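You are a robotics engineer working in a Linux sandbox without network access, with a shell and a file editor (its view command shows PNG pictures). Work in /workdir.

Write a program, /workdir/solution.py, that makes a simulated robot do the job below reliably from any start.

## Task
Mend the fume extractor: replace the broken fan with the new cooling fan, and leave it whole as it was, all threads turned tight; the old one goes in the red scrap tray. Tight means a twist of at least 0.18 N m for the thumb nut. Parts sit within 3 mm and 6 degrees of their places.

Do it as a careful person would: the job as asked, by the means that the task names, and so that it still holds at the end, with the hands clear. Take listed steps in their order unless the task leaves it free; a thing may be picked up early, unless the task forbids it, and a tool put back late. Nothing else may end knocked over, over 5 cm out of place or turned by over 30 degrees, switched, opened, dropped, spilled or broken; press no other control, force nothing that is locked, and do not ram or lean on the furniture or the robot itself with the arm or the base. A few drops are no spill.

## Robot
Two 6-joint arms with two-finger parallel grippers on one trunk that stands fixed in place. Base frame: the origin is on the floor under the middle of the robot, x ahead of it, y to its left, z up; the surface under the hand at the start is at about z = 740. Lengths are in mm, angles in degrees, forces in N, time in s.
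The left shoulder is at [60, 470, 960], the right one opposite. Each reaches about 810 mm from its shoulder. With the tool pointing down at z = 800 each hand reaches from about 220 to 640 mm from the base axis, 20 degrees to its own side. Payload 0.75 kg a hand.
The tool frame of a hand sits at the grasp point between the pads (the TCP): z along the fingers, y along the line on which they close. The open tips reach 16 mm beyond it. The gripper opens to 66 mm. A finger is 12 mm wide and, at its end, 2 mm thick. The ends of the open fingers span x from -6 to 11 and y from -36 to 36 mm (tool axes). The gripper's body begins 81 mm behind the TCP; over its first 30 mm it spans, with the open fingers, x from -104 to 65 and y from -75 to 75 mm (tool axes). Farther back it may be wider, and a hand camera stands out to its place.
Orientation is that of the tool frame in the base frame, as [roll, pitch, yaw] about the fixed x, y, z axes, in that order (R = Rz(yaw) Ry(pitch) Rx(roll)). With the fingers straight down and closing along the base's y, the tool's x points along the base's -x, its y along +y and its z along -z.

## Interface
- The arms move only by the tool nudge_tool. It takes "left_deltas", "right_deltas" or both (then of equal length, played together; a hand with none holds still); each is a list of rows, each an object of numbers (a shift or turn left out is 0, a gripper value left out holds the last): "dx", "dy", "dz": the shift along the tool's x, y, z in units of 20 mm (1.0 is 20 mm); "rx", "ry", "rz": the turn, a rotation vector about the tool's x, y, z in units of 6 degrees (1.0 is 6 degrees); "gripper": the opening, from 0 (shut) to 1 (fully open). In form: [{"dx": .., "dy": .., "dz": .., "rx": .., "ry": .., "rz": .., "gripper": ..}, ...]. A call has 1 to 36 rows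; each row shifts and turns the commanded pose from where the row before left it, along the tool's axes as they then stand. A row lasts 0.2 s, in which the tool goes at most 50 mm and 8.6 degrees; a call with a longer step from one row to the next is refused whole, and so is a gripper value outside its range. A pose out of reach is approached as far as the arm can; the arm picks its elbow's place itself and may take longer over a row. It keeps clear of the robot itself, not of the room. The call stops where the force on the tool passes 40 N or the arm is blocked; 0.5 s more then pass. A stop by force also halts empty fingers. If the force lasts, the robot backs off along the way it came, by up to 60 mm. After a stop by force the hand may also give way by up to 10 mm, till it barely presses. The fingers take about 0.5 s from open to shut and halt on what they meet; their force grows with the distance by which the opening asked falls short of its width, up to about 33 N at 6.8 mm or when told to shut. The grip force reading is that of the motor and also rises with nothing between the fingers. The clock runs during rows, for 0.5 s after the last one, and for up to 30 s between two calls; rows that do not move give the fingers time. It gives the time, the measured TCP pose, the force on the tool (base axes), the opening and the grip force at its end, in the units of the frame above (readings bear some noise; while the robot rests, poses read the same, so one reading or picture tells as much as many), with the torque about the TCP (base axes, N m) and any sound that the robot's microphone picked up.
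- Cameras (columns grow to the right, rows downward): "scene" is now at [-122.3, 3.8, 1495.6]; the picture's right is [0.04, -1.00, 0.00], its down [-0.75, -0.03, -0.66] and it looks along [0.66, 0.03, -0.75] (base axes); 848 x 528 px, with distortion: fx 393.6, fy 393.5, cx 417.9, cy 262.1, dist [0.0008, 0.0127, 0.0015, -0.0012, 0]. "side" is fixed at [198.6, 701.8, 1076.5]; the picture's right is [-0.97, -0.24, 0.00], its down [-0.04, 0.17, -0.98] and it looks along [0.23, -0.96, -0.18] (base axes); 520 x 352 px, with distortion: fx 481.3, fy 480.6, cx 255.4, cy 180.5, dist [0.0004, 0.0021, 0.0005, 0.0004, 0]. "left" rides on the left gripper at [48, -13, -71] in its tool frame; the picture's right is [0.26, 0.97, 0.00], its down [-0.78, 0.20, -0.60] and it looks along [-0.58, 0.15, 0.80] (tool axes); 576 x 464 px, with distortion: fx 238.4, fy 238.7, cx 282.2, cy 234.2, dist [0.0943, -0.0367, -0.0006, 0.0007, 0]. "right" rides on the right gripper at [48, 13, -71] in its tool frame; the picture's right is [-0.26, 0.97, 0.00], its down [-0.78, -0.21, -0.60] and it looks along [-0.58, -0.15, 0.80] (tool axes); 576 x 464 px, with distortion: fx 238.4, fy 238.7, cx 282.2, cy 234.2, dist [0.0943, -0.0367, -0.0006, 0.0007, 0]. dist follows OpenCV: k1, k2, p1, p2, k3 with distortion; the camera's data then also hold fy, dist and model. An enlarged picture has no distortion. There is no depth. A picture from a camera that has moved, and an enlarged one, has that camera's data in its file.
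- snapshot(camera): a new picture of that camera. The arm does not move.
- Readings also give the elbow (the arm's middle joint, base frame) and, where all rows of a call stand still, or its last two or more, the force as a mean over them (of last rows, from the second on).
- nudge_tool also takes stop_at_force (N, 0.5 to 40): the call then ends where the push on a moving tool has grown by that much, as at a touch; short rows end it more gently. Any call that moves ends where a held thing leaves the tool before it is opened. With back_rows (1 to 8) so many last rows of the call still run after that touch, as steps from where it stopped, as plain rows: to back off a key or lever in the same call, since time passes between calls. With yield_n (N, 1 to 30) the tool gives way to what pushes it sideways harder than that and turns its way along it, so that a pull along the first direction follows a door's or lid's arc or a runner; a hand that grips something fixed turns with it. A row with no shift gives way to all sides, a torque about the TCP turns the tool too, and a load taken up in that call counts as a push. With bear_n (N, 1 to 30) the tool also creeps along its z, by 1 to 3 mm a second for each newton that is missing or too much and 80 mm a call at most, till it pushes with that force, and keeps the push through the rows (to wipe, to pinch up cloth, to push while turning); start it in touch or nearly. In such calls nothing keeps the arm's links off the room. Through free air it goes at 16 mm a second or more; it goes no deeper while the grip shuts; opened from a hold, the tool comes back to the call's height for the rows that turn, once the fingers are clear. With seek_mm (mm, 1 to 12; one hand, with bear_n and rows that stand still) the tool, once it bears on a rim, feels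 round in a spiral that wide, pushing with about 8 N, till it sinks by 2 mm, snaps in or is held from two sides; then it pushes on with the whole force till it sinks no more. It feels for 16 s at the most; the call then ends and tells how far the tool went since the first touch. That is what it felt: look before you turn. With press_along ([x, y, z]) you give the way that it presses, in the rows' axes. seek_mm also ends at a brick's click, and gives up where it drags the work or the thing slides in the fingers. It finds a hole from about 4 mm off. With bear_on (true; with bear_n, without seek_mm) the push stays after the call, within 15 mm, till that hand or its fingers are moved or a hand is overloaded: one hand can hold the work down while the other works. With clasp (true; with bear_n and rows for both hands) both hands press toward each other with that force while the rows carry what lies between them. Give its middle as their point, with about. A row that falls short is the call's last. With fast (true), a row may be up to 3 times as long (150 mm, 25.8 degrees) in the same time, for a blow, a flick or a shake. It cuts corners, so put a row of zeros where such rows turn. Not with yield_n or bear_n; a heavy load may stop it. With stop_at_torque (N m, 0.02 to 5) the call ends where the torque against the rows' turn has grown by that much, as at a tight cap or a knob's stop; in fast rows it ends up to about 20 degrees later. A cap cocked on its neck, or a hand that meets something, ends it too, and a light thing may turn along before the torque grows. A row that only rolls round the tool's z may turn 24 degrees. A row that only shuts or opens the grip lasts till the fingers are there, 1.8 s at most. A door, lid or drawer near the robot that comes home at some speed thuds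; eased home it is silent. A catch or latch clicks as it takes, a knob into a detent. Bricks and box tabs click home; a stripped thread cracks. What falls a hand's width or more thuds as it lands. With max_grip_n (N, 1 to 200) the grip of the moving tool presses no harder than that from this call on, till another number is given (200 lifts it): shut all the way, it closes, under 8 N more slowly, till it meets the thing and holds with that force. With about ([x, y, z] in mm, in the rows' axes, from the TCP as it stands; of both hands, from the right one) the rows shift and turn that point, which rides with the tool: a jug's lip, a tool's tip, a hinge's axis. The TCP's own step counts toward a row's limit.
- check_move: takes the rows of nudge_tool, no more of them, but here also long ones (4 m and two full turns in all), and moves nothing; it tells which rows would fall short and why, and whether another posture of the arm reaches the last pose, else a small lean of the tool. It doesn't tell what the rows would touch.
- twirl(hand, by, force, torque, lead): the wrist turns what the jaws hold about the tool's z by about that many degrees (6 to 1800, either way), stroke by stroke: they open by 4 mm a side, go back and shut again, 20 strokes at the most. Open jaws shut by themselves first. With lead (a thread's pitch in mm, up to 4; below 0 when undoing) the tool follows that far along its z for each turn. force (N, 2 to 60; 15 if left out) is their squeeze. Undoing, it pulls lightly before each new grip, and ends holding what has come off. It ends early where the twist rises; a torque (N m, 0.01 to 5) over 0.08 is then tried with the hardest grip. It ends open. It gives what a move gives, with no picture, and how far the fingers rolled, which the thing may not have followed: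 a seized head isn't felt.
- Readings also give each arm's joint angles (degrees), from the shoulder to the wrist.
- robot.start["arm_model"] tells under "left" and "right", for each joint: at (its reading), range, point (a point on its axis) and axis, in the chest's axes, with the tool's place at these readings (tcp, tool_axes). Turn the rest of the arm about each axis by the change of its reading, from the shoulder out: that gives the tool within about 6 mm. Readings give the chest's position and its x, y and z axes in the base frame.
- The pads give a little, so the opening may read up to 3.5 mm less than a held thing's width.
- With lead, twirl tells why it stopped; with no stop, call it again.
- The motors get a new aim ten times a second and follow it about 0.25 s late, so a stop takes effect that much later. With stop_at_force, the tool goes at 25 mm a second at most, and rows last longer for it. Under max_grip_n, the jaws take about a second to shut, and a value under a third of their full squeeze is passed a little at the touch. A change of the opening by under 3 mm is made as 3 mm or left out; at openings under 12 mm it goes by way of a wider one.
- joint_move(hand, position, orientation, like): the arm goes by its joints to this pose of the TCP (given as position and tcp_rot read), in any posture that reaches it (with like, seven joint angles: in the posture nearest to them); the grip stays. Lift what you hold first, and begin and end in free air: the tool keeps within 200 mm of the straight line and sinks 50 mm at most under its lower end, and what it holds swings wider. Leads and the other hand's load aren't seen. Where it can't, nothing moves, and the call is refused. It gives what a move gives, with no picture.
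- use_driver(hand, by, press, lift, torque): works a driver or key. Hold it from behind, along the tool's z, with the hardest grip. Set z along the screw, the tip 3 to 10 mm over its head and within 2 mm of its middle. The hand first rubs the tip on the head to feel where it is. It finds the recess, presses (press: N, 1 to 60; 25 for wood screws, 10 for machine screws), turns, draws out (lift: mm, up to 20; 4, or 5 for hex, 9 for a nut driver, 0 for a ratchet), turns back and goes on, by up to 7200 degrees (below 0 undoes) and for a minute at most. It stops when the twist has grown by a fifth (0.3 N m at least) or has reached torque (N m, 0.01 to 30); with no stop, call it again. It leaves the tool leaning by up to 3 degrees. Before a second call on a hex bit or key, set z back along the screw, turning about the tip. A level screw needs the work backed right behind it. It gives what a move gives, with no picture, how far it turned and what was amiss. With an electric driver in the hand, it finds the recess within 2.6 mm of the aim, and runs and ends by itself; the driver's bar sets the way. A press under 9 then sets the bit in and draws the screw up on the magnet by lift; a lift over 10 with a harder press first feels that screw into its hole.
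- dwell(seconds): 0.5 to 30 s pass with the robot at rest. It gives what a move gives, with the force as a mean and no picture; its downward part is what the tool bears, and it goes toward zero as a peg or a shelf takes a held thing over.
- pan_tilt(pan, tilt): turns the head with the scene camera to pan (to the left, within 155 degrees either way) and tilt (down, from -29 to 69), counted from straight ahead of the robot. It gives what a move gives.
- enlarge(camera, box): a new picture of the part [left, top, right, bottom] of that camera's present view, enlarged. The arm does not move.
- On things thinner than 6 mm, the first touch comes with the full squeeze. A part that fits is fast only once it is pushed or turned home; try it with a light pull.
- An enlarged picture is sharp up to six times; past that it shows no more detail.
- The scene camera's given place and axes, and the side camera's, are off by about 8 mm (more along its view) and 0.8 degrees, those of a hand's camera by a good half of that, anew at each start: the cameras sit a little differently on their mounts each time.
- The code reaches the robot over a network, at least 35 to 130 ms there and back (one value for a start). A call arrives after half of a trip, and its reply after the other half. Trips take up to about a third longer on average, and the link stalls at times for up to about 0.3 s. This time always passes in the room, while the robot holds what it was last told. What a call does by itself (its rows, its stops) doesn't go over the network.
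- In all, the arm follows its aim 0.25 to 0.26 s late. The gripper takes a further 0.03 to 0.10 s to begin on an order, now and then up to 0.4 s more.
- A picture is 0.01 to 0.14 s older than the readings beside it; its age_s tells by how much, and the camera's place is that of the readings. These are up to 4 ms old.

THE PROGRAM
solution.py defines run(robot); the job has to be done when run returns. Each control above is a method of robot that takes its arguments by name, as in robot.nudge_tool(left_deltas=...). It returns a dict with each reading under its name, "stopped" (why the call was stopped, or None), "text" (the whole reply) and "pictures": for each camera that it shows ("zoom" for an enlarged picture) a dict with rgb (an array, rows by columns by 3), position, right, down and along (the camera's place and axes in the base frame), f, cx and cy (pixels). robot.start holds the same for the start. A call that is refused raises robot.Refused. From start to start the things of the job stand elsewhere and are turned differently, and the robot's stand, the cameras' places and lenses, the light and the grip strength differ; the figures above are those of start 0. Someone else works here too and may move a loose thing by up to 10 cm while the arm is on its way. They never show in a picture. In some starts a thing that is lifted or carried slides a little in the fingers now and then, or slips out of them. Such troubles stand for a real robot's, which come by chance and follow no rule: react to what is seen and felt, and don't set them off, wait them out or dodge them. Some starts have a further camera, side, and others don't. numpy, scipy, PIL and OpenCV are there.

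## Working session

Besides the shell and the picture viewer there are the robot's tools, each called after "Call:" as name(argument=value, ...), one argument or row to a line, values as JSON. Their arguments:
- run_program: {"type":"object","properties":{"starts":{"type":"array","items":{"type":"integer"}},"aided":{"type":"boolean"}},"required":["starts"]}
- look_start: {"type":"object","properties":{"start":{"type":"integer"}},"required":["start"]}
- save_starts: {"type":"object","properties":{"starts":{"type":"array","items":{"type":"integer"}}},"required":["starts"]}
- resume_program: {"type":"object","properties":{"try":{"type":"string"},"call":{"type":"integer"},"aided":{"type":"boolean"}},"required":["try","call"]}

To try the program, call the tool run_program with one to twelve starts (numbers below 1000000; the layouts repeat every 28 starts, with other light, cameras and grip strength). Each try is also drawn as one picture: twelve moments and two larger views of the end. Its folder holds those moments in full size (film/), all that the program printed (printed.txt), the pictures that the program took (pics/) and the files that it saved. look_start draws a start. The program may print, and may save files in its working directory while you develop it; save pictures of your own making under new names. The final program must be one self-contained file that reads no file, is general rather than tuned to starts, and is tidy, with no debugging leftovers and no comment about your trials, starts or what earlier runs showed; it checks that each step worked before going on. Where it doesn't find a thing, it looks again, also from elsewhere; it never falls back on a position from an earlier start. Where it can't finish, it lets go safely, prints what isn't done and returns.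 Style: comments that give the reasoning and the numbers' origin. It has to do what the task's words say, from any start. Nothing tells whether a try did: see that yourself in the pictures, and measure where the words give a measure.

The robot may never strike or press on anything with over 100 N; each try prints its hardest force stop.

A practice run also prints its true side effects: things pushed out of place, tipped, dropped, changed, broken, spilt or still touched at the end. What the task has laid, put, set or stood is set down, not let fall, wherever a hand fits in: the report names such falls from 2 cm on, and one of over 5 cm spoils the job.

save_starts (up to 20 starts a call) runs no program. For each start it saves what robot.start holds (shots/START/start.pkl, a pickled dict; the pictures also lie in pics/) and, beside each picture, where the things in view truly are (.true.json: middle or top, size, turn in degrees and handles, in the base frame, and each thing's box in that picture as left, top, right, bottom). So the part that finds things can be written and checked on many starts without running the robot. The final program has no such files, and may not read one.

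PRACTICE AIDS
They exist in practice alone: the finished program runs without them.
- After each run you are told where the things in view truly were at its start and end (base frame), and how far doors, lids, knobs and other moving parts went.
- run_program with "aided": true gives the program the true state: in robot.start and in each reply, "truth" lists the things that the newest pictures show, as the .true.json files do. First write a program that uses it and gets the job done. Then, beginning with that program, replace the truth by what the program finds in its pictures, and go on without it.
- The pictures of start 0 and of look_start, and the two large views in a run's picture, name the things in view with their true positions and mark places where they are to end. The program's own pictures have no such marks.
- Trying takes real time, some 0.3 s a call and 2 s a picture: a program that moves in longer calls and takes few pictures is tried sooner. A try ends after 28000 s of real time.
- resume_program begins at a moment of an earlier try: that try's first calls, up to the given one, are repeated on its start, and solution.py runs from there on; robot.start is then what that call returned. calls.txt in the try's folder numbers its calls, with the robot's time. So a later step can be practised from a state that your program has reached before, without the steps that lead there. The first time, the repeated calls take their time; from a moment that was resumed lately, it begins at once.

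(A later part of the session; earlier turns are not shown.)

```bash
cd /workdir/dev; cat p8_*.py
```

```text
# ----------------------------------------------------------------------------------------------
# The job
# ----------------------------------------------------------------------------------------------

FIRM, GENTLE = 200.0, 15.0  # grip limits in N: none, and enough to spin a free nut
TOUCHING = np.zeros(3)  # the force for a move that may touch but isn't to push
TRIES = 7
FAILURES = (Trouble, ValueError)  # a picture that shows too little can leave a fit without a solution
THREAD = 5.8  # mm above the grille at which a nut's thread begins to bear
STROKE = 300.0  # the wrist rolls 175 degrees either way; a stroke moves a nut by 0.8 mm
TWIST = 0.29  # N m, read twice; the joint's friction and the noise take up to 0.08 of that, and 0.18 is asked


class Job:
    def __init__(self, robot):
        self.bench = Bench(robot)
        self.plan = Planner(self.bench)
        self.home = None  # where the extractor stood at first
        self.fan_side = None  # the seat of the broken fan

    # -- getting about

    def rise(self, hand):
        """The way straight up to the height for travel, drawing in if the arm would be too stretched there."""
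        return [hand.drawn_in(raised(hand.pose()), 7)] if hand.pose()[2, 3] < TRAVEL_Z - 5 else []

    def park(self, hand):
        """Beside the board, out of the other hand's and the scene camera's way."""
        goal = upright((310, 420 * hand.side, 980), -10 * hand.side) @ DOWN
        if norm(hand.miss(goal)) > 40:
            hand.move(*self.rise(hand), goal, step=40 if self.bench.load(hand) is None else 20)

    def travel(self, hand, goal, opening=None):
        """Come down on the goal from above."""
        for other in self.bench.hands:
            if other is not hand:
                self.park(other)
        hand.move(*self.rise(hand), raised(goal), opening=opening, step=35 if self.bench.load(hand) is None else 20)
        if goal[2, 3] < TRAVEL_Z:
            hand.move(goal, step=15)

    def whole_view(self):
        for hand in self.bench.hands:
            self.park(hand)
        points = self.bench.board_points(50, 20)
        return self.bench.scene_view([points, points + 100 * UP])

    def survey(self, *things):
        """Find the loose things: with the scene camera, and what that doesn't show with the hands' cameras."""
        bench = self.bench
        missing = bench.survey(self.whole_view(), things or bench.loose())
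        for hand, x in [(hand, x) for x in (420, 320) for hand in bench.hands[::-1]]:
            if missing:
                self.travel(hand, self.lookout(hand, x, 160, bench.board))
                missing = bench.survey(hand.view(), missing)
        for thing in missing:  # nothing is touched without another look, which then tells more
            thing.missed += 1
            if thing.local is None:
                raise Trouble(f"the {thing.name} was not found")

    def lookout(self, hand, x, y, target):
        """A pose high over the hand's side of the board, the camera looking toward the target."""
        way = target[:2, 3] - (x, y * hand.side)
        return hand.drawn_in(upright((x, y * hand.side, 930), np.degrees(np.arctan2(way[1], way[0]))) @ DOWN, 2 * SLACK)

    def calibrate(self, hand):
        """Learn how the hand's camera sits, and how far the arm is from its readings."""
        base = self.bench.base
        x, y = base.pose()[:2, 3]
        for nearer, aside in ((0, 140), (90, 130), (140, 40), (40, 190)):
            self.travel(hand, self.lookout(hand, min(x, 430) - nearer, y * hand.side + aside, base.pose()), opening=66)
            try:
                hand.find_fingers()
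                return self.bench.look(hand, base, within=45, least=0.7)  # 6 degrees at 250 mm, and 15 mm
            except Trouble as trouble:
                print(f"Looking from elsewhere, since {trouble}.")
        raise Trouble(f"the {hand.name} hand's camera could not be calibrated")

    def get_ready(self):
        bench = self.bench
        for hand in bench.hands:
            hand.rebase()
            self.park(hand)
        bench.level_scene()
        self.survey(bench.base)
        for hand in bench.hands:
            self.calibrate(hand)
        self.survey()
        self.home = bench.base.pose()

    # -- taking and leaving things

    def grasp(self, hand, thing, tool):
        """Bring the tool to this pose on the thing, looking on the way down, and take hold."""
        bench, root = self.bench, thing.root()
        grip = inv(thing.pose()) @ tool
        clear = thing.top() - tool[2, 3] + TIP + 9  # the tips are then 9 mm above it
        up = unit(UP - tool[:3, 1] * tool[2, 1])  # along the pads, also where the thing lies aslant
        self.travel(hand, shift(*(clear + 35) * up) @ tool, self.plan.opening(thing))
        bench.look(hand, root)
        hand.place(shift(*clear * up) @ thing.pose() @ grip, within=2, height=3, tries=2)
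        view = bench.look(hand, root)
        if root is not thing:
            bench.measure(view, thing, [1.5, 1.5, 3, 2, 2, 2 if thing.period else 0])
        hand.place(shift(*clear * up) @ thing.pose() @ grip, within=1.2, height=4, tries=2)
        hand.move(thing.pose() @ grip, step=6, force=TOUCHING)
        if abs(hand.miss(thing.pose() @ grip)[2]) > 2:
            hand.move(thing.pose() @ grip, force=TOUCHING)
        if hand.miss(thing.pose() @ grip)[2] > 4.5:
            raise Trouble(f"the fingers did not get down beside the {thing.name}")
        hand.play([hand.rest(), 0], max_grip_n=FIRM)
        if not self.holds(hand, thing):
            raise Trouble(f"the fingers did not close on the {thing.name}")
        thing.put(hand, inv(hand.pose()) @ thing.pose())
        root.doubt = np.maximum(root.doubt, [1, 1, 0, 0, 0, 1])

    def holds(self, hand, thing):
        """The pads give a little, so the gap may read 3.5 mm less than the thing's width."""
        width = 2 * (self.bench.stack if thing is self.bench.base else thing).half[1]
        return width - 4 < hand.gap() < width + 2.5

    def lift(self, hand, height):
        """Straight up and slowly, to clear pegs and studs."""
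        hand.move(shift(z=height) @ hand.pose(), step=4, force=UP * 0.5)

    def release(self, hand, thing, host=None):
        """Open and go up till the fingers are clear."""
        bench = self.bench
        pose = thing.pose()
        hand.play([hand.rest(), self.plan.opening(thing)])
        if host is None:
            bench.lay(thing, pose, 2)
        else:
            thing.put(host, inv(host.pose()) @ pose)
            thing.fallen = False
            host.doubt = np.maximum(host.doubt, [1, 1, 0, 0, 0, 1])
        hand.move(shift(z=thing.top() + TIP + 12 - hand.pose()[2, 3]) @ hand.pose(), step=7, force=TOUCHING)

    def pick(self, thing, stop, lean=36):
        """Take the thing so that it can be left at the stop with no more lean, if need be by way of free spots.

        Gives the hand and the pose that was chosen at the stop."""
        grips = self.plan.grips(thing, lean)
        for _ in range(4):
            choice = self.plan.fetch(thing, grips, stop)
            if choice is not None:
                return self.take(thing, *choice)
            self.set_down(*self.take(thing, *self.plan.relay(thing, grips, stop)))
        raise Trouble(f"the {thing.name} gets no nearer to its place")

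    def take(self, thing, hand, grip, poses):
        on_studs = thing.fallen or thing.period == 180 and thing.host is self.bench.base  # or may be
        self.grasp(hand, thing, poses[0] @ grip)
        self.lift(hand, 68 if on_studs else 16)
        self.bench.look(hand)
        return hand, poses[1]

    def put_aside(self, hand, looking=True):
        """Set the hand's load down on the nearest free spot."""
        thing = self.bench.load(hand)
        stop = self.plan.aside(thing)
        choice = self.plan.choose(thing, [inv(thing.local)], stop, hands=[hand])
        if choice is None:
            raise Trouble(f"there is no room for the {thing.name}")
        self.set_down(hand, choice[2][0], stop.host, looking)

    def move_aside(self, thing, lean=36):
        stop = self.plan.aside(thing)
        # A layer hides the pile from the camera, and a thing that is being turned over tumbles once it is let go.
        self.set_down(*self.pick(thing, stop, lean), stop.host, looking=stop.host is None and not thing.fallen)

    def set_down(self, hand, pose, host=None, looking=True):
        """Leave the hand's load at this pose on the board, or in the tray."""
        bench, thing = self.bench, self.bench.load(hand)
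        local = pose if host is None else inv(host.pose()) @ pose

        def at(height):
            return shift(z=height) @ (local if host is None else host.pose() @ local) @ inv(thing.local)
        self.travel(hand, at(25 if host is None else 55))
        if looking:
            bench.look(hand, host)
        hand.move(at(8), step=8)
        hand.move(at(-3), step=3, force=TOUCHING)
        self.release(hand, thing, host)
        if looking:
            view = bench.look(hand, thing.root())
            if host is not None:
                bench.measure(view, thing, [5, 5, 3, 3, 3, 5], reach=10)

    def land(self, hand, seat, top, observe):
        """Lower the load onto pins whose tips are `top` mm over its seat, till it is well on them.

        Their tips guide it from about 1.5 mm off. Where it stays up, the soft arm presses with 6 N at most,
        and the next try aims a little aside, since the cameras may be out by as much."""
        base, thing = self.bench.base, self.bench.load(hand)
        ends = np.outer(SIDES, [0.8 * thing.half[0] * bool(thing.period), 0, 0])

        def tips():
            return base.pose() @ shift(*aside, top) @ seat

        def offsets():
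            return apply(inv(tips()) @ thing.pose(), ends) - ends

        def is_on():
            observe()
            return offsets()[:, 2].max() < -2
        for aside in ((0, 0), (0, 0), (0, 1), (0, -1), (1, 0), (-1, 0)):
            hand.place(shift(z=5) @ tips() @ inv(thing.local), step=4, within=2, height=2.5, tries=2)
            for _ in range(5):
                observe()
                if np.linalg.norm(offsets()[:, :2], axis=1).max() < 0.8:
                    break
                hand.trim(thing.pose(), tips())
            for _ in range(int((offsets()[:, 2].mean() + 10) / 1.5)):
                if offsets()[:, 2].mean() > -3.5:
                    hand.trim(thing.pose(), tips(), sink=1.5)
            if is_on():
                return
            if thing.period != 180:  # the cover would swing in the fingers once one end had found its stud
                hand.seek()
                if is_on():
                    return
            hand.move(shift(z=7 - offsets()[:, 2].min()) @ hand.pose(), step=3, force=TOUCHING)
        raise Trouble(f"the {thing.name} does not go on its pins")

    # -- sliding the extractor

    def slide(self, goal):
        """At 10 N it is too heavy to carry, so it is slid, with 6 N of its weight taken off its rubber feet."""
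        bench, base = self.bench, self.bench.base
        choice = self.plan.slide_plan(goal)
        if choice is None:
            raise Trouble("the extractor can't be slid to its place")
        hand, grip = choice
        self.grasp(hand, base, base.pose() @ grip)
        pull = 3.0
        for _ in range(6):
            start = levelled(base.pose(), BOARD_Z)
            if near(start, goal, 8, 6):
                break
            way = goal[:3, 3] - start[:3, 3]
            count = int(max(norm(way) / 5, angle_of(inv(start) @ goal) / 2.5)) + 1
            hand.move(*(between(start, goal, k / count) @ inv(base.local) for k in range(1, count + 1)),
                      force=min(pull, norm(way) / 1.5) * unit(way) + 6 * UP)
            # The soft arm stops 2.5 mm short for each newton that is missing.
            pull = np.clip(pull + (goal - base.pose())[:3, 3] @ unit(way) / 2.5, 0, 14)
        self.release(hand, base)
        bench.lay(base, base.pose(), 6)
        bench.look(hand, base, within=30)

    def make_room(self):
        """Bring the extractor within reach, and the new fan out of its way first if it has to be."""
        bench, fan = self.bench, self.bench.new_fan
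        for _ in range(5):
            goal = self.plan.working_pose()
            if goal is None:
                self.set_down(*self.pick(fan, self.plan.free_spots(fan, (bench.tray.pose()[:3, 3] + fan.pose()[:3, 3]) / 2)))
            elif near(bench.base.pose(), goal, 10, 8):
                return
            else:
                self.slide(goal)
        raise Trouble("the extractor could not be brought within reach")

    def slide_home(self):
        for _ in range(4):
            self.survey(self.bench.base)
            if near(self.bench.base.pose(), self.home, 22, 12):  # 50 mm and 30 degrees would be out of place
                return
            self.slide(self.home)
        raise Trouble("the extractor did not slide back")

    # -- the nuts

    def nut_hand(self, side):
        tool = self.bench.base.pose() @ nut_seat(side) @ NUT_GRIP
        return max(self.bench.hands, key=lambda hand: hand.slack(tool))

    def stroke_start(self, hand, nut, angle):
        """The tool on the nut, rolled back by half of the coming stroke."""
        tool = levelled(nut.pose(), nut.pose()[2, 3]) @ NUT_GRIP
        return upright(nut.pose()[:3, 3], hand.bearing(tool) + angle / 2) @ NUT_GRIP

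    def nut_lift(self, hand, side, turned=True):
        """Look how many mm the nut stands above the grille.

        The camera tells the way to the nut far better than its distance. So the line of sight is cut
        with the nut's known height before it is turned, which tells where its stud is, and later with that stud."""
        bench, base, nut = self.bench, self.bench.base, self.bench.nuts[side]
        base.doubt = np.maximum(base.doubt, [1, 1, 0, 0, 0, 1.5])  # a stroke may have shifted it
        view, before, seat = bench.look(hand, base), nut.local[:3, 3], nut_seat(side)[:3, 3]
        bench.measure(view, nut, [1.5, 1.5, 3, 0.5, 0.5, 0])
        eye = (inv(base.pose()) @ view.pose)[:3, 3] - NUT_H * UP
        ray = (nut.local[:3, 3] - eye) / (nut.local[2, 3] - eye[2])  # per mm of height
        height = eye[2] + (before - eye)[:2] @ ray[:2] / (ray[:2] @ ray[:2]) if turned else before[2]
        lift = np.clip(height - seat[2], 0, THREAD)
        nut.local = shift(*(eye + ray * (seat[2] + lift - eye[2])))
        if norm((nut.local[:3, 3] - seat)[:2]) > 5:
            bench.drop(nut)
            raise Trouble("the nut is not seen on its stud")
        return lift

    def reach_nut(self, hand, side, angle):
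        nut = self.bench.nuts[side]
        self.travel(hand, shift(z=45) @ self.stroke_start(hand, nut, angle), self.plan.opening(nut))
        self.bench.look(hand, self.bench.base)
        hand.place(shift(z=18) @ self.stroke_start(hand, nut, angle), within=2, height=3, tries=2)
< truncated lines 309-344 >
...           self.lift(hand, 10)
                return self.put_aside(hand)
            lift, spare = self.reach_nut(hand, side, -STROKE), 3
        raise Trouble("the nut does not come undone")

    def start_nut(self, side):
        """Set a loose nut on its stud."""
        bench, nut, base = self.bench, self.bench.nuts[side], self.bench.base
        hand, pose = self.pick(nut, Stop(nut.turns(base.pose() @ nut_seat(side)), base), lean=0)
        seat = inv(base.pose()) @ pose
        self.travel(hand, pose @ shift(z=70) @ inv(nut.local))
        bench.look(hand, base)  # from up here the camera sees the extractor's outline, not just the slots
        hand.move(base.pose() @ seat @ shift(z=26) @ inv(nut.local), step=12)
        bench.look(hand, base)
        self.land(hand, seat, STUD_TOP - DECK_Z - STACK_H, lambda: bench.look(hand, base))
        hand.move(base.pose() @ seat @ shift(z=THREAD - 3) @ inv(nut.local), step=2.5, force=TOUCHING)
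        self.release(hand, nut, base)
        nut.local = nut_seat(side, THREAD)

    def screw_on(self, side):
        nut, quick = self.bench.nuts[side], 0
        if nut.host is not self.bench.base:
            self.start_nut(side)
            quick = 5  # of the 7 strokes that it takes; a quick one on a seated nut would drag the extractor round
        hand = self.nut_hand(side)
        self.reach_nut(hand, side, STROKE)
        for stroke in range(quick + 12):
            if stroke < quick:
                quick, tight = 0 if self.spin_on(hand, nut) else quick, False
            else:
                tight = self.tighten(hand, nut)
            lift = self.nut_lift(hand, side)
            if tight and lift < 3.5:  # the camera is good to about 2 mm in height
                nut.local = nut_seat(side)
                return hand.move(shift(z=30) @ hand.pose(), step=10)
        raise Trouble("the nut does not come tight")

    def spin_on(self, hand, nut):
        """One quick, light stroke; tells whether the nut got hard to turn before its end."""
        hand.place(self.stroke_start(hand, nut, STROKE), tries=2)
        aim = hand.rest()
        pressed = aim + hand.pushing(aim, -3 * UP)
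        snug = hand.play([aim, 0, pressed, hand.rolled(pressed, STROKE)], max_grip_n=GENTLE, stop_at_torque=0.15)
        back = hand.rest()
        hand.play([back, self.plan.opening(nut), np.r_[back[:5], aim[5]]])
        return snug

    def tighten(self, hand, nut):
        """One stroke with the full grip, in steps that shrink as the twist grows; tells whether the nut is tight.

        Once it is snug the twist grows by up to 0.027 N m a degree, and at 0.45 N m the whole extractor would turn."""
        hand.place(self.stroke_start(hand, nut, STROKE) @ shift(-1), tries=2)  # nearer the middle of the pads
        first = hand.rest()
        hand.play([first, 0], max_grip_n=FIRM)
        start, turned, twists = hand.pose(), 0.0, [0.0, 0.0]
        while turned < STROKE - 10 and min(twists[-2:]) < TWIST and self.holds(hand, nut) and norm(hand.miss(start)[:2]) < 6:
            step = np.clip((0.4 - max(twists[-3:])) / 0.027, 2.0, 13.0)
            hand.play([hand.rolled(hand.aim, step)] * 2)
            turned += step
            twists.append(hand.read("torque")[2])
        tight = min(twists[-2:]) >= TWIST and self.holds(hand, nut)
        back = hand.rest()
        hand.play([back, self.plan.opening(nut), np.r_[back[:5], first[5]]])
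        return tight

    # -- the cover and the fans

    def open_cover(self):
        for piece in self.bench.cover():
            if piece.host is self.bench.base:
                self.move_aside(piece)

    def find_broken(self):
        bench, base = self.bench, self.bench.base
        for hand in bench.hands:
            self.park(hand)
        view = bench.scene_view(apply(base.pose(), [(120 * x, 70 * y, z) for x, y in SQUARE for z in (0, 100)]))
        broken = [side for side in SIDES if not bench.is_white(view, base.pose() @ fan_seat(side))]
        if len(broken) != 1:
            raise Trouble("it is not plain which fan is broken")
        self.fan_side = broken[0]
        bench.old_fan.put(base, fan_seat(self.fan_side))
        bench.kept_fan.put(base, fan_seat(-self.fan_side))

    def scrap_fan(self):
        bench = self.bench
        if bench.old_fan.host is not bench.tray:
            poses = [bench.tray.pose() @ shift(z=TRAY_FLOOR) @ turn("z", a) for a in range(0, 360, 15)]
            self.set_down(*self.pick(bench.old_fan, Stop(poses, bench.tray)), bench.tray)

    def fit_fan(self):
        bench, base, fan = self.bench, self.bench.base, self.bench.new_fan
        hand, pose = self.pick(fan, Stop(fan.turns(base.pose() @ fan_seat(self.fan_side)), base), lean=23)
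        seat = inv(base.pose()) @ pose
        # The fans stand only 1 mm apart, so it passes its neighbour's top 3 mm farther out.
        for height in (70, 30, 14):
            goal = base.pose() @ shift(3 * self.fan_side, 0, height) @ seat @ inv(fan.local)
            if height == 70:
                self.travel(hand, goal)
            else:
                hand.move(goal, step=8)
            bench.look(hand, base)
        self.land(hand, seat, 6, lambda: bench.look(hand, base))  # the pegs are 6 mm high
        hand.move(base.pose() @ seat @ shift(z=-3) @ inv(fan.local), step=2.5, force=TOUCHING)
        self.release(hand, fan, base)
        bench.measure(bench.look(hand, base, without=fan), fan, [3, 3, 4, 4, 4, 4])
        off = inv(seat) @ fan.local
        if norm(off[:3, 3]) > 2 or angle_of(off) > 4:
            raise Trouble("the new fan does not sit on its pegs")
        fan.local = seat

    def watch_cover(self, piece):
        """The cover hides the base from its own hand's camera, so two other cameras compare them.

        Neither tells distance well, but they look from different sides."""
        bench, base = self.bench, self.bench.base
        hand, guess = piece.host, piece.pose()
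        points = [apply(t.pose(), [(x * t.half[0], y * t.half[1], z) for x, y in SQUARE for z in (0, 50)]) for t in (base, piece)]
        information, pull = [], []
        for view, tilt in ((bench.scene_view(points), 0.15), (bench.other(hand).close_view(points), 3)):
            hiders = view.hiders + [(make_jaws(hand.gap()).joined(GRIPPER), inv(view.pose) @ hand.pose())]
            fit = sight(bench.masked(view, hiders, base), base.shape(True), base.shape(), base.pose(), 20, [10, 10, 10, tilt, tilt, 3])
            if fit.share > GOOD_FIT:
                view.pose = base.pose() @ inv(fit.pose) @ view.pose
                fit = sight(bench.masked(view, hiders, piece), piece.plain, piece.own, guess, 8, [4, 4, 4, 3, 3, 3])
            if fit.share > GOOD_FIT:
                information.append(fit.information)
                pull.append(fit.information @ twist(inv(guess) @ fit.pose))
        if not information:
            raise Trouble(f"the {piece.name} can't be made out from the side")
        stiffness = np.diag(1 / np.r_[5, 5, 2, np.radians([3, 3, 3])] ** 2)
        piece.local = piece.local @ untwist(np.linalg.solve(sum(information) + stiffness, sum(pull)))

    def put_on_studs(self, piece):
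        bench, base, top = self.bench, self.bench.base, STUD_TOP - piece.seat[2, 3]
        hand, pose = self.pick(piece, Stop([base.pose() @ piece.seat], base), lean=23)
        self.travel(hand, pose @ shift(z=top + 17) @ inv(piece.local))
        watcher, (x, y) = bench.other(hand), pose[:2, 3]
        post = self.lookout(watcher, x - 30, y * watcher.side + 270, pose) @ shift(z=20) @ turn("y", 18)
        watcher.move(watcher.drawn_in(post, SLACK), step=40)
        for _ in range(3):
            self.watch_cover(piece)
            self.land(hand, piece.seat, top, lambda: self.watch_cover(piece))
            # From here the studs guide it, and a correction would only jam it. Their play lets the
            # shroud's rim catch on the fans, so it first goes just past their tops.
            seated = shift(z=pose[2, 3] - piece.pose()[2, 3]) @ hand.pose()
            if all(self.sinks_to(hand, shift(z=height) @ seated) for height in (FAN_H - 10, -2)):
                self.release(hand, piece, base)
                piece.local = piece.seat
                return
            self.lift(hand, top + 9 - hand.miss(seated)[2])
        raise Trouble(f"the {piece.name} does not go down on the studs")

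    def close_cover(self):
        for piece in self.bench.cover()[::-1]:
            if piece.host is not self.bench.base:
                self.put_on_studs(piece)
        self.bench.cover()

    def sinks_to(self, hand, goal):
        hand.move(goal, step=3, force=TOUCHING)
        return hand.miss(goal)[2] < 6

    # -- what has fallen

    def likely_places(self, thing):
        yield thing.middle()
        yield from self.bench.patches(self.bench.unlike(self.whole_view(), thing), thing)[:3]

    def find_fallen(self, thing):
        """Look closely and from several sides: where it fell, then where the scene camera shows its colour."""
        for place in self.likely_places(thing):
            hand = max(self.bench.hands, key=lambda hand: hand.slack(shift(*place) @ DOWN))
            for yaw in (0, -65, 65):
                post = upright((max(place[0], 320), place[1], 960), hand.bearing(shift(*place)) + yaw * hand.side) @ shift(-40) @ DOWN
                try:
                    self.travel(hand, hand.drawn_in(post, SLACK), opening=66)
                except Trouble as trouble:
                    print(f"Looking from elsewhere, since {trouble}.")
                    continue
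                if self.bench.spot(hand, thing, place):
                    return
        raise Trouble(f"the fallen {thing.name} was not found")

    def settle(self, thing):
        """A fallen thing can stay as it is if it lies face up: free on the board, or at its place on the studs."""
        bench, base, pose = self.bench, self.bench.base, thing.pose()
        if thing.tip or tilt_of(pose) > 10:
            return
        off = (inv(base.pose()) @ pose)[:3, 3]
        for side, nut in bench.nuts.items():
            lift = off - nut_seat(side)[:3, 3]
            if nut is thing and norm(lift[:2]) < 7 and lift[2] < 10:
                nut.put(base, nut_seat(side, np.clip(lift[2], 0, THREAD)))
                nut.fallen = False
        if thing in bench.layers and norm(off - thing.seat[:3, 3]) < 4:
            for layer in bench.layers[bench.layers.index(thing):]:  # nothing else could hold it at that height
                layer.put(base, layer.seat)
                layer.fallen = False
        elif abs(pose[2, 3] - BOARD_Z) < 7 and self.plan.room(thing, pose[None])[0] > 5:
            thing.fallen = False
            bench.lay(thing, pose, 3)

    def retrieve(self, thing):
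        for _ in range(6):
            if thing.fallen:
                self.find_fallen(thing)
                self.settle(thing)
            if not thing.fallen:
                return
            self.move_aside(thing, max(LEANS))
        raise Trouble(f"the {thing.name} does not come to lie face up")

    # -- the whole

    def stand_back(self):
        """Leave what is gripped but not carried, note what has slipped out, and take the hands out of the way."""
        bench = self.bench
        for hand in bench.hands:
            thing = bench.load(hand)
            if thing is bench.base:
                self.release(hand, thing)
            elif thing is not None and self.holds(hand, thing):
                self.lift(hand, max(TRAVEL_Z - hand.pose()[2, 3], 0))
            elif thing is not None:
                print(f"The {thing.name} has slipped out of the hand.")
                bench.drop(thing)
            if bench.load(hand) is None and hand.gap() < 36:
                hand.play([hand.rest(), 38])
        for hand in sorted(bench.hands, key=lambda hand: -hand.pose()[2, 3]):
            self.park(hand)

    def empty_hands(self):
        for hand in self.bench.hands:
            if self.bench.load(hand) is not None:
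                self.put_aside(hand, looking=False)
                self.park(hand)

    def recover(self):
        """See where things are now, and get all that is loose to lie face up on the board."""
        bench = self.bench
        for thing in (*bench.loose(), *bench.nuts.values()):
            if thing.missed > 1 and thing.local is not None and thing not in (bench.base, bench.tray):
                bench.drop(thing)
        if not bench.fallen():  # or it might cover what is looked for
            self.survey()
        self.empty_hands()
        for thing in bench.fallen():
            self.retrieve(thing)

    def check_work(self):
        """With the hands clear, see that the parts are still where they were put."""
        bench = self.bench
        self.survey()
        for part in (bench.old_fan, bench.stack, *bench.nuts.values()):
            bench.measure(bench.scene_view(apply(part.host.pose(), part.host.shape().tops)), part, [3, 3, 3, 3, 3, 3])

    def attempt(self, step):
        """Do a step; after trouble, stand back, see where things are now and try it again."""
        for tried in range(TRIES):
            try:
                if tried:
                    self.stand_back()
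                if tried and self.home is not None:
                    self.recover()
                return step()
            except FAILURES as trouble:
                print(f"Try {tried + 1} failed, since {trouble}.")
        raise Trouble(f"{TRIES} tries failed")

    def give_up(self):
        for step in (self.stand_back, self.empty_hands):
            try:
                step()
            except FAILURES as trouble:
                print(f"The hands may not be clear, since {trouble}.")

    def steps(self):
        return [("find the things", self.get_ready),
                ("bring the extractor within reach", self.make_room),
                ("take off the first nut", lambda: self.unscrew(-1)),
                ("take off the second nut", lambda: self.unscrew(1)),
                ("lift off the cover", self.open_cover),
                ("find the broken fan", self.find_broken),
                ("put the broken fan in the scrap tray", self.scrap_fan),
                ("fit the new fan", self.fit_fan),
                ("put the cover back", self.close_cover),
                ("screw on the first nut", lambda: self.screw_on(1)),
                ("screw on the second nut", lambda: self.screw_on(-1)),
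                ("slide the extractor back", self.slide_home),
                ("check the work", self.check_work)]


def run(robot):
    job = Job(robot)
    steps = job.steps()
    for done, (_, step) in enumerate(steps):
        try:
            job.attempt(step)
        except Trouble:
            job.give_up()
            print("Not done: " + "; ".join(name for name, _ in steps[done:]) + ".")
            return
    print("The extractor is mended and the broken fan lies in the scrap tray.")
```

```bash
cd /workdir/dev; sed -n 305,348p p8_job.py; cat h.py
```

```text
        nut = self.bench.nuts[side]
        self.travel(hand, shift(z=45) @ self.stroke_start(hand, nut, angle), self.plan.opening(nut))
        self.bench.look(hand, self.bench.base)
        hand.place(shift(z=18) @ self.stroke_start(hand, nut, angle), within=2, height=3, tries=2)
        return self.nut_lift(hand, side, turned=False)

    def comes_off(self, hand, side):
        """Pull at the gripped nut, too lightly to lift the extractor; let go of it if it doesn't follow."""
        bench, nut, seated = self.bench, self.bench.nuts[side], hand.pose()
        on_stud = nut.local
        nut.put(hand, NUT_GRIP)
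        try:
            hand.move(shift(z=8) @ seated, step=3, force=TOUCHING)
            bench.look(hand, bench.base)
            if (inv(bench.base.pose() @ nut_seat(side)) @ nut.pose())[2, 3] > 10:
                return True
        except Trouble as trouble:
            print(f"Taking hold of the nut anew, since {trouble}.")
        nut.put(bench.base, on_stud)
        hand.move(seated, step=3, force=TOUCHING)
        hand.play([hand.rest(), self.plan.opening(nut)])
        return False

    def unscrew(self, side):
        bench, nut, hand = self.bench, self.bench.nuts[side], self.nut_hand(side)
        if nut.host is not bench.base:
            return
        lift, spare = self.reach_nut(hand, side, -STROKE), 4
        for _ in range(20):
            hand.place(self.stroke_start(hand, nut, -STROKE), tries=2)
            aim = hand.rest()
            # A free nut rises no farther. Four strokes after it seemed nearly free it surely is.
            spare -= lift > THREAD - 1.6
            if spare > 0:
                hand.play([aim, 0, hand.rolled(aim, -STROKE), self.plan.opening(nut), aim], max_grip_n=FIRM if lift < 0.5 else GENTLE)
                lift = self.nut_lift(hand, side)
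                continue
            hand.play([aim, 0, hand.rolled(aim, -STROKE)], max_grip_n=GENTLE)
            if self.comes_off(hand, side):
                self.lift(hand, 10)
                return self.put_aside(hand)
            lift, spare = self.reach_nut(hand, side, -STROKE), 3
        raise Trouble("the nut does not come undone")



# ---- development harness
import pickle, json, os, traceback, sys
np.set_printoptions(precision=1, suppress=True, linewidth=220)
def tw(T): v=twist(T); v[3:]=np.degrees(v[3:]); return v
CALLS=[0]; TRUTH={}; LOG=open('log.txt','w'); NOW=[0]; NV=[0]
def log(*a): print('[%d %.0f]'%(CALLS[0],NOW[0]),*a,file=LOG,flush=True)
_call=Link.call
def _counted(self,name,**a):
    CALLS[0]+=1
    r=_call(self,name,**a); NOW[0]=self.state['time_s']
    for t in r.get('truth',[]):
        if 'centre' in t and 'yaw' in t and not any(w in t['name'] for w in ('leaflet','cloth')): TRUTH.setdefault(CALLS[0],[]).append((t['name'].split()[-1] if 'broken' not in t['name'] else 'broken',[int(c) for c in t['centre']],t['yaw'],t['tilt']))
    if name=='nudge_tool':
        h='left' if 'left_deltas' in a else 'right'; rows=a[h+'_deltas']
        extra=[l for l in r['text'].split('\n') if l and not l.startswith(('left','right','chest','head','time','stops so far'))]; extra=[e.replace('; the commanded pose is now the measured one','') for e in extra]
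        log(' ',h[0],len(rows),[round(x['gripper']*66) for x in rows if 'gripper' in x] or '',np.array(r[h+'_position']),'F',np.array(r[h+'_wrist_force']),'Tz',r[h+'_torque'][2],'gap',r[h+'_finger_gap'],'q6 %.1f'%r[h+'_joint angles'][-1] if abs(r[h+'_torque'][2])>0.12 else '',extra or '')
        if extra and not any(w in str(extra) for w in ('torque grew','first touch','stopped in row')): print('!',CALLS[0],str(extra)[:80])
    return r
Link.call=_counted
_sight=sight
def sight(view,plain,full,guess,reach,spread,**k):
    f=_sight(view,plain,full,guess,reach,spread,**k); fr=sys._getframe(1)
    t=fr.f_locals.get('part') or (fr.f_locals.get('load') if fr.f_locals.get('load') is not None and reach==6 else fr.f_locals.get('thing'))
    if fr.f_code.co_name=='watch_cover': t=fr.f_locals['piece' if reach==8 else 'base']
    if fr.f_code.co_name=='recognise': RECO.append((f.count,round(f.share,2),int(np.degrees(np.arccos(np.clip(f.pose[2,2],-1,1)))),int(f.pose[2,3]))); return f
    log('   fit',fr.f_code.co_name,getattr(t,'name',''),'%.2f'%f.share,f.count,tw(inv(guess)@f.pose))
    if f.share<0.7 and fr.f_code.co_name!='search' or KEEP:
        NV[0]+=1
        pickle.dump(dict(pic=dict(rgb=view.rgb,f=view.f[0],fy=view.f[1],cx=view.c[0],cy=view.c[1],dist=view.dist,position=view.pose[:3,3],right=view.pose[:3,0],down=view.pose[:3,1],along=view.pose[:3,2]),hiders=[(s.blocks,p) for s,p in view.hiders],full=full.__dict__,plain=plain.__dict__,guess=guess,pose=f.pose,reach=reach,spread=spread),open('v%04d_%d.pkl'%(CALLS[0],NV[0]),'wb'))
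    return f
KEEP=False; RECO=[]
def _wrap(cls,name,after=None):
    f=getattr(cls,name)
    def g(self,*a,**k):
        if after is None: log(name,*[x.name for x in a if hasattr(x,'name')])
        r=f(self,*a,**k)
        if after: after(self,a,r)
        return r
    setattr(cls,name,g)
for n in ('grasp','release','set_down','land','slide','survey','tighten','spin_on','lift','stand_back','retrieve','put_on_studs'): _wrap(Job,n)
_wrap(Hand,'fix',lambda h,a,r:log('   err',h.name,np.degrees(h.error[:6]),h.error[6:]))
_wrap(Hand,'find_fingers',lambda h,a,r:log('   fingers',r,tw(h.mount)))
_wrap(Job,'nut_lift',lambda j,a,r:log('   LIFT %.1f'%r,(inv(nut_seat(a[1]))@j.bench.nuts[a[1]].local)[:2,3]))
_wrap(Planner,'choose',lambda p,a,r:log('   choose',a[0].name,r and (r[0].name,'lean %.0f'%np.degrees(np.arcsin(-r[1][2,0])),[np.r_[P[:3,3],yaw_of(P)] for P in r[2]])))
_wrap(Planner,'working_pose',lambda p,a,r:log('   working',r is not None and np.r_[r[:2,3],yaw_of(r)]))
_wrap(Hand,'seek')
_wrap(Bench,'find_load',lambda b,a,r:log('   load',tw(inv(DOWN)@a[2].local)[:3]*[-1,1,-1],'tilt %.0f'%tilt_of(a[2].local)))
SEEN={}
def _obs(b,a,r):
    if CALLS[0] in TRUTH:
        new=[t for t in TRUTH[CALLS[0]] if t[0] not in ('board',) and t not in SEEN.get(t[0],[])]
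        for n in set(t[0] for t in new): SEEN[n]=[t for t in TRUTH[CALLS[0]] if t[0]==n]
        if new: log('   T',' '.join('%s%s/%g/%g'%(t[0],str(t[1]).replace(' ',''),t[2],t[3]) for t in new))
_wrap(Bench,'look',_obs); _wrap(Job,'watch_cover',lambda j,a,r:(log('   rel',tw(inv(j.bench.base.pose()@a[0].seat)@a[0].pose())),_obs(j,a,r)))
def _reco(b,a,r):
    view,t,pt=a; NV[0]+=1; _obs(b,a,r); log('   RECO',t.name,pt,r is not None and np.r_[apply(r,t.height/2*UP),yaw_of(r),np.degrees(np.arccos(np.clip(r[2,2],-1,1)))],sorted(RECO)[::-1][:9:4]); RECO.clear()
    pickle.dump(dict(pic=dict(rgb=view.rgb,f=view.f[0],fy=view.f[1],cx=view.c[0],cy=view.c[1],dist=view.dist,position=view.pose[:3,3],right=view.pose[:3,0],down=view.pose[:3,1],along=view.pose[:3,2]),hiders=[(s.blocks,p) for s,p in view.hiders],full=t.shape().__dict__,name=t.name,point=pt,pose=shift(*pt) if r is None else r),open('r%04d.pkl'%CALLS[0],'wb'))
_wrap(Bench,'recognise',_reco)
# saboteur: lets go of a carried thing in mid-move
SAB={}; STEP=[0]; JOB=[None]; _play=Hand.play
def _sab(self,path,opening=None,**o):
    b=JOB[0].bench if JOB[0] else None; t=b and b.load(self); k=STEP[0]
    if SAB.get(k) and t is not None and t is not b.base and not any(np.isscalar(e) for e in path) and sys._getframe(2).f_code.co_name!='comes_off':
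        if SAB[k]>len(path): SAB[k]-=len(path)
        else:
            n=SAB.pop(k); log('SABOTAGE',t.name,sys._getframe(2).f_code.co_name); print('[sab %s %d]'%(t.name,CALLS[0]),end=' ')
            if n>2: _play(self,path[:n-2])
            plan=[];aim=self.aim
            for e in path[max(n-2,0):n+2]: plan+=self.rows(aim,e); aim=e
            rows=[r for r,_ in plan]; rows[min(1,len(rows)-1)]['gripper']=min(1,(self.gap()+9)/66); rows+=[{'dx':0.0}]*4+[{'gripper':0.0}]
            self.link.call('nudge_tool',**{self.name+'_deltas':rows[:36]}); self.rebase(); raise Trouble('sabotage')
    return _play(self,path,opening,**o)
Hand.play=_sab
def state(job): return ' '.join('%s%s'%(t.name.split()[0],np.r_[t.pose()[:3,3],yaw_of(t.pose())].round().astype(int)) for t in job.bench.things if t.local is not None)
def save(job,k):
    b=job.bench; b.link.call('dwell',seconds=0.5); idx=lambda h:None if h is None else ('h',b.hands.index(h)) if isinstance(h,Hand) else ('t',b.things.index(h))
    o=b.overview
    pickle.dump(dict(k=k,calls=CALLS[0],pictures={n:dict(p,rgb=np.asarray(p['rgb'])//255) for n,p in START[0]['pictures'].items() if n in ('left','right')},start={n:v for n,v in START[0].items() if n!='pictures'},hands=[{n:v for n,v in h.__dict__.items() if n not in('link','chain','camera')} for h in b.hands],things=[(idx(t.host),t.local,t.doubt) for t in b.things],board=b.board,overview=o.__dict__,job={n:v for n,v in job.__dict__.items() if n not in('bench','plan')}),open('ck%d.pk'%k,'wb'))
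START=[None]
def load_job(robot,path):
    d=pickle.load(open('/workdir/runs/'+path,'rb')); 
    class R: start=dict(d['start'],pictures=d.get('pictures') or pickle.load(open('/workdir/shots/%s/start.pkl'%path.split('/')[0].split('start')[1],'rb'))['pictures'])
    START[0]=R.start; job=Job(R); b=job.bench; b.link.robot=robot; b.link.state=robot.start; CALLS[0]=d['calls']
    for h,v in zip(b.hands,d['hands']): h.__dict__.update(v)
    for t,(i,local,doubt) in zip(b.things,d['things']): t.put(None if i is None else (b.hands if i[0]=='h' else b.things)[i[1]],local); t.doubt=doubt
    b.board=d['board']; b.overview=View.__new__(View); b.overview.__dict__.update(d['overview']); job.__dict__.update(d['job'])
    return job,d['k']
def run_steps(robot,path=None,last=99):
    if path: job,first=load_job(robot,path)
    else: job,first=Job(robot),0; START[0]=robot.start
    for k,(name,step) in list(enumerate(job.steps()))[first:last]:
        log('STEP',k,name); STEP[0]=k; JOB[0]=job
        def logged():
            try: return step()
            except Exception: log(traceback.format_exc()); print('(%d)'%CALLS[0],end=' '); raise
        rec=Job.recover
        def lrec():
            try: return rec(job)
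            except Exception: log(traceback.format_exc()); print('(%d)'%CALLS[0],end=' '); raise
        job.recover=lrec
        try: job.attempt(logged); del job.recover
        except Exception as e:
            print('FAILED',k,name,CALLS[0],repr(e)); log(traceback.format_exc()); print(state(job))
            try: job.give_up()
            except Exception as e: print('give_up crashed',repr(e))
            return job
        save(job,k+1); log('DONE',state(job)); log('CK %d@%d'%(k+1,CALLS[0]))
    print('all done',CALLS[0]); return job
```

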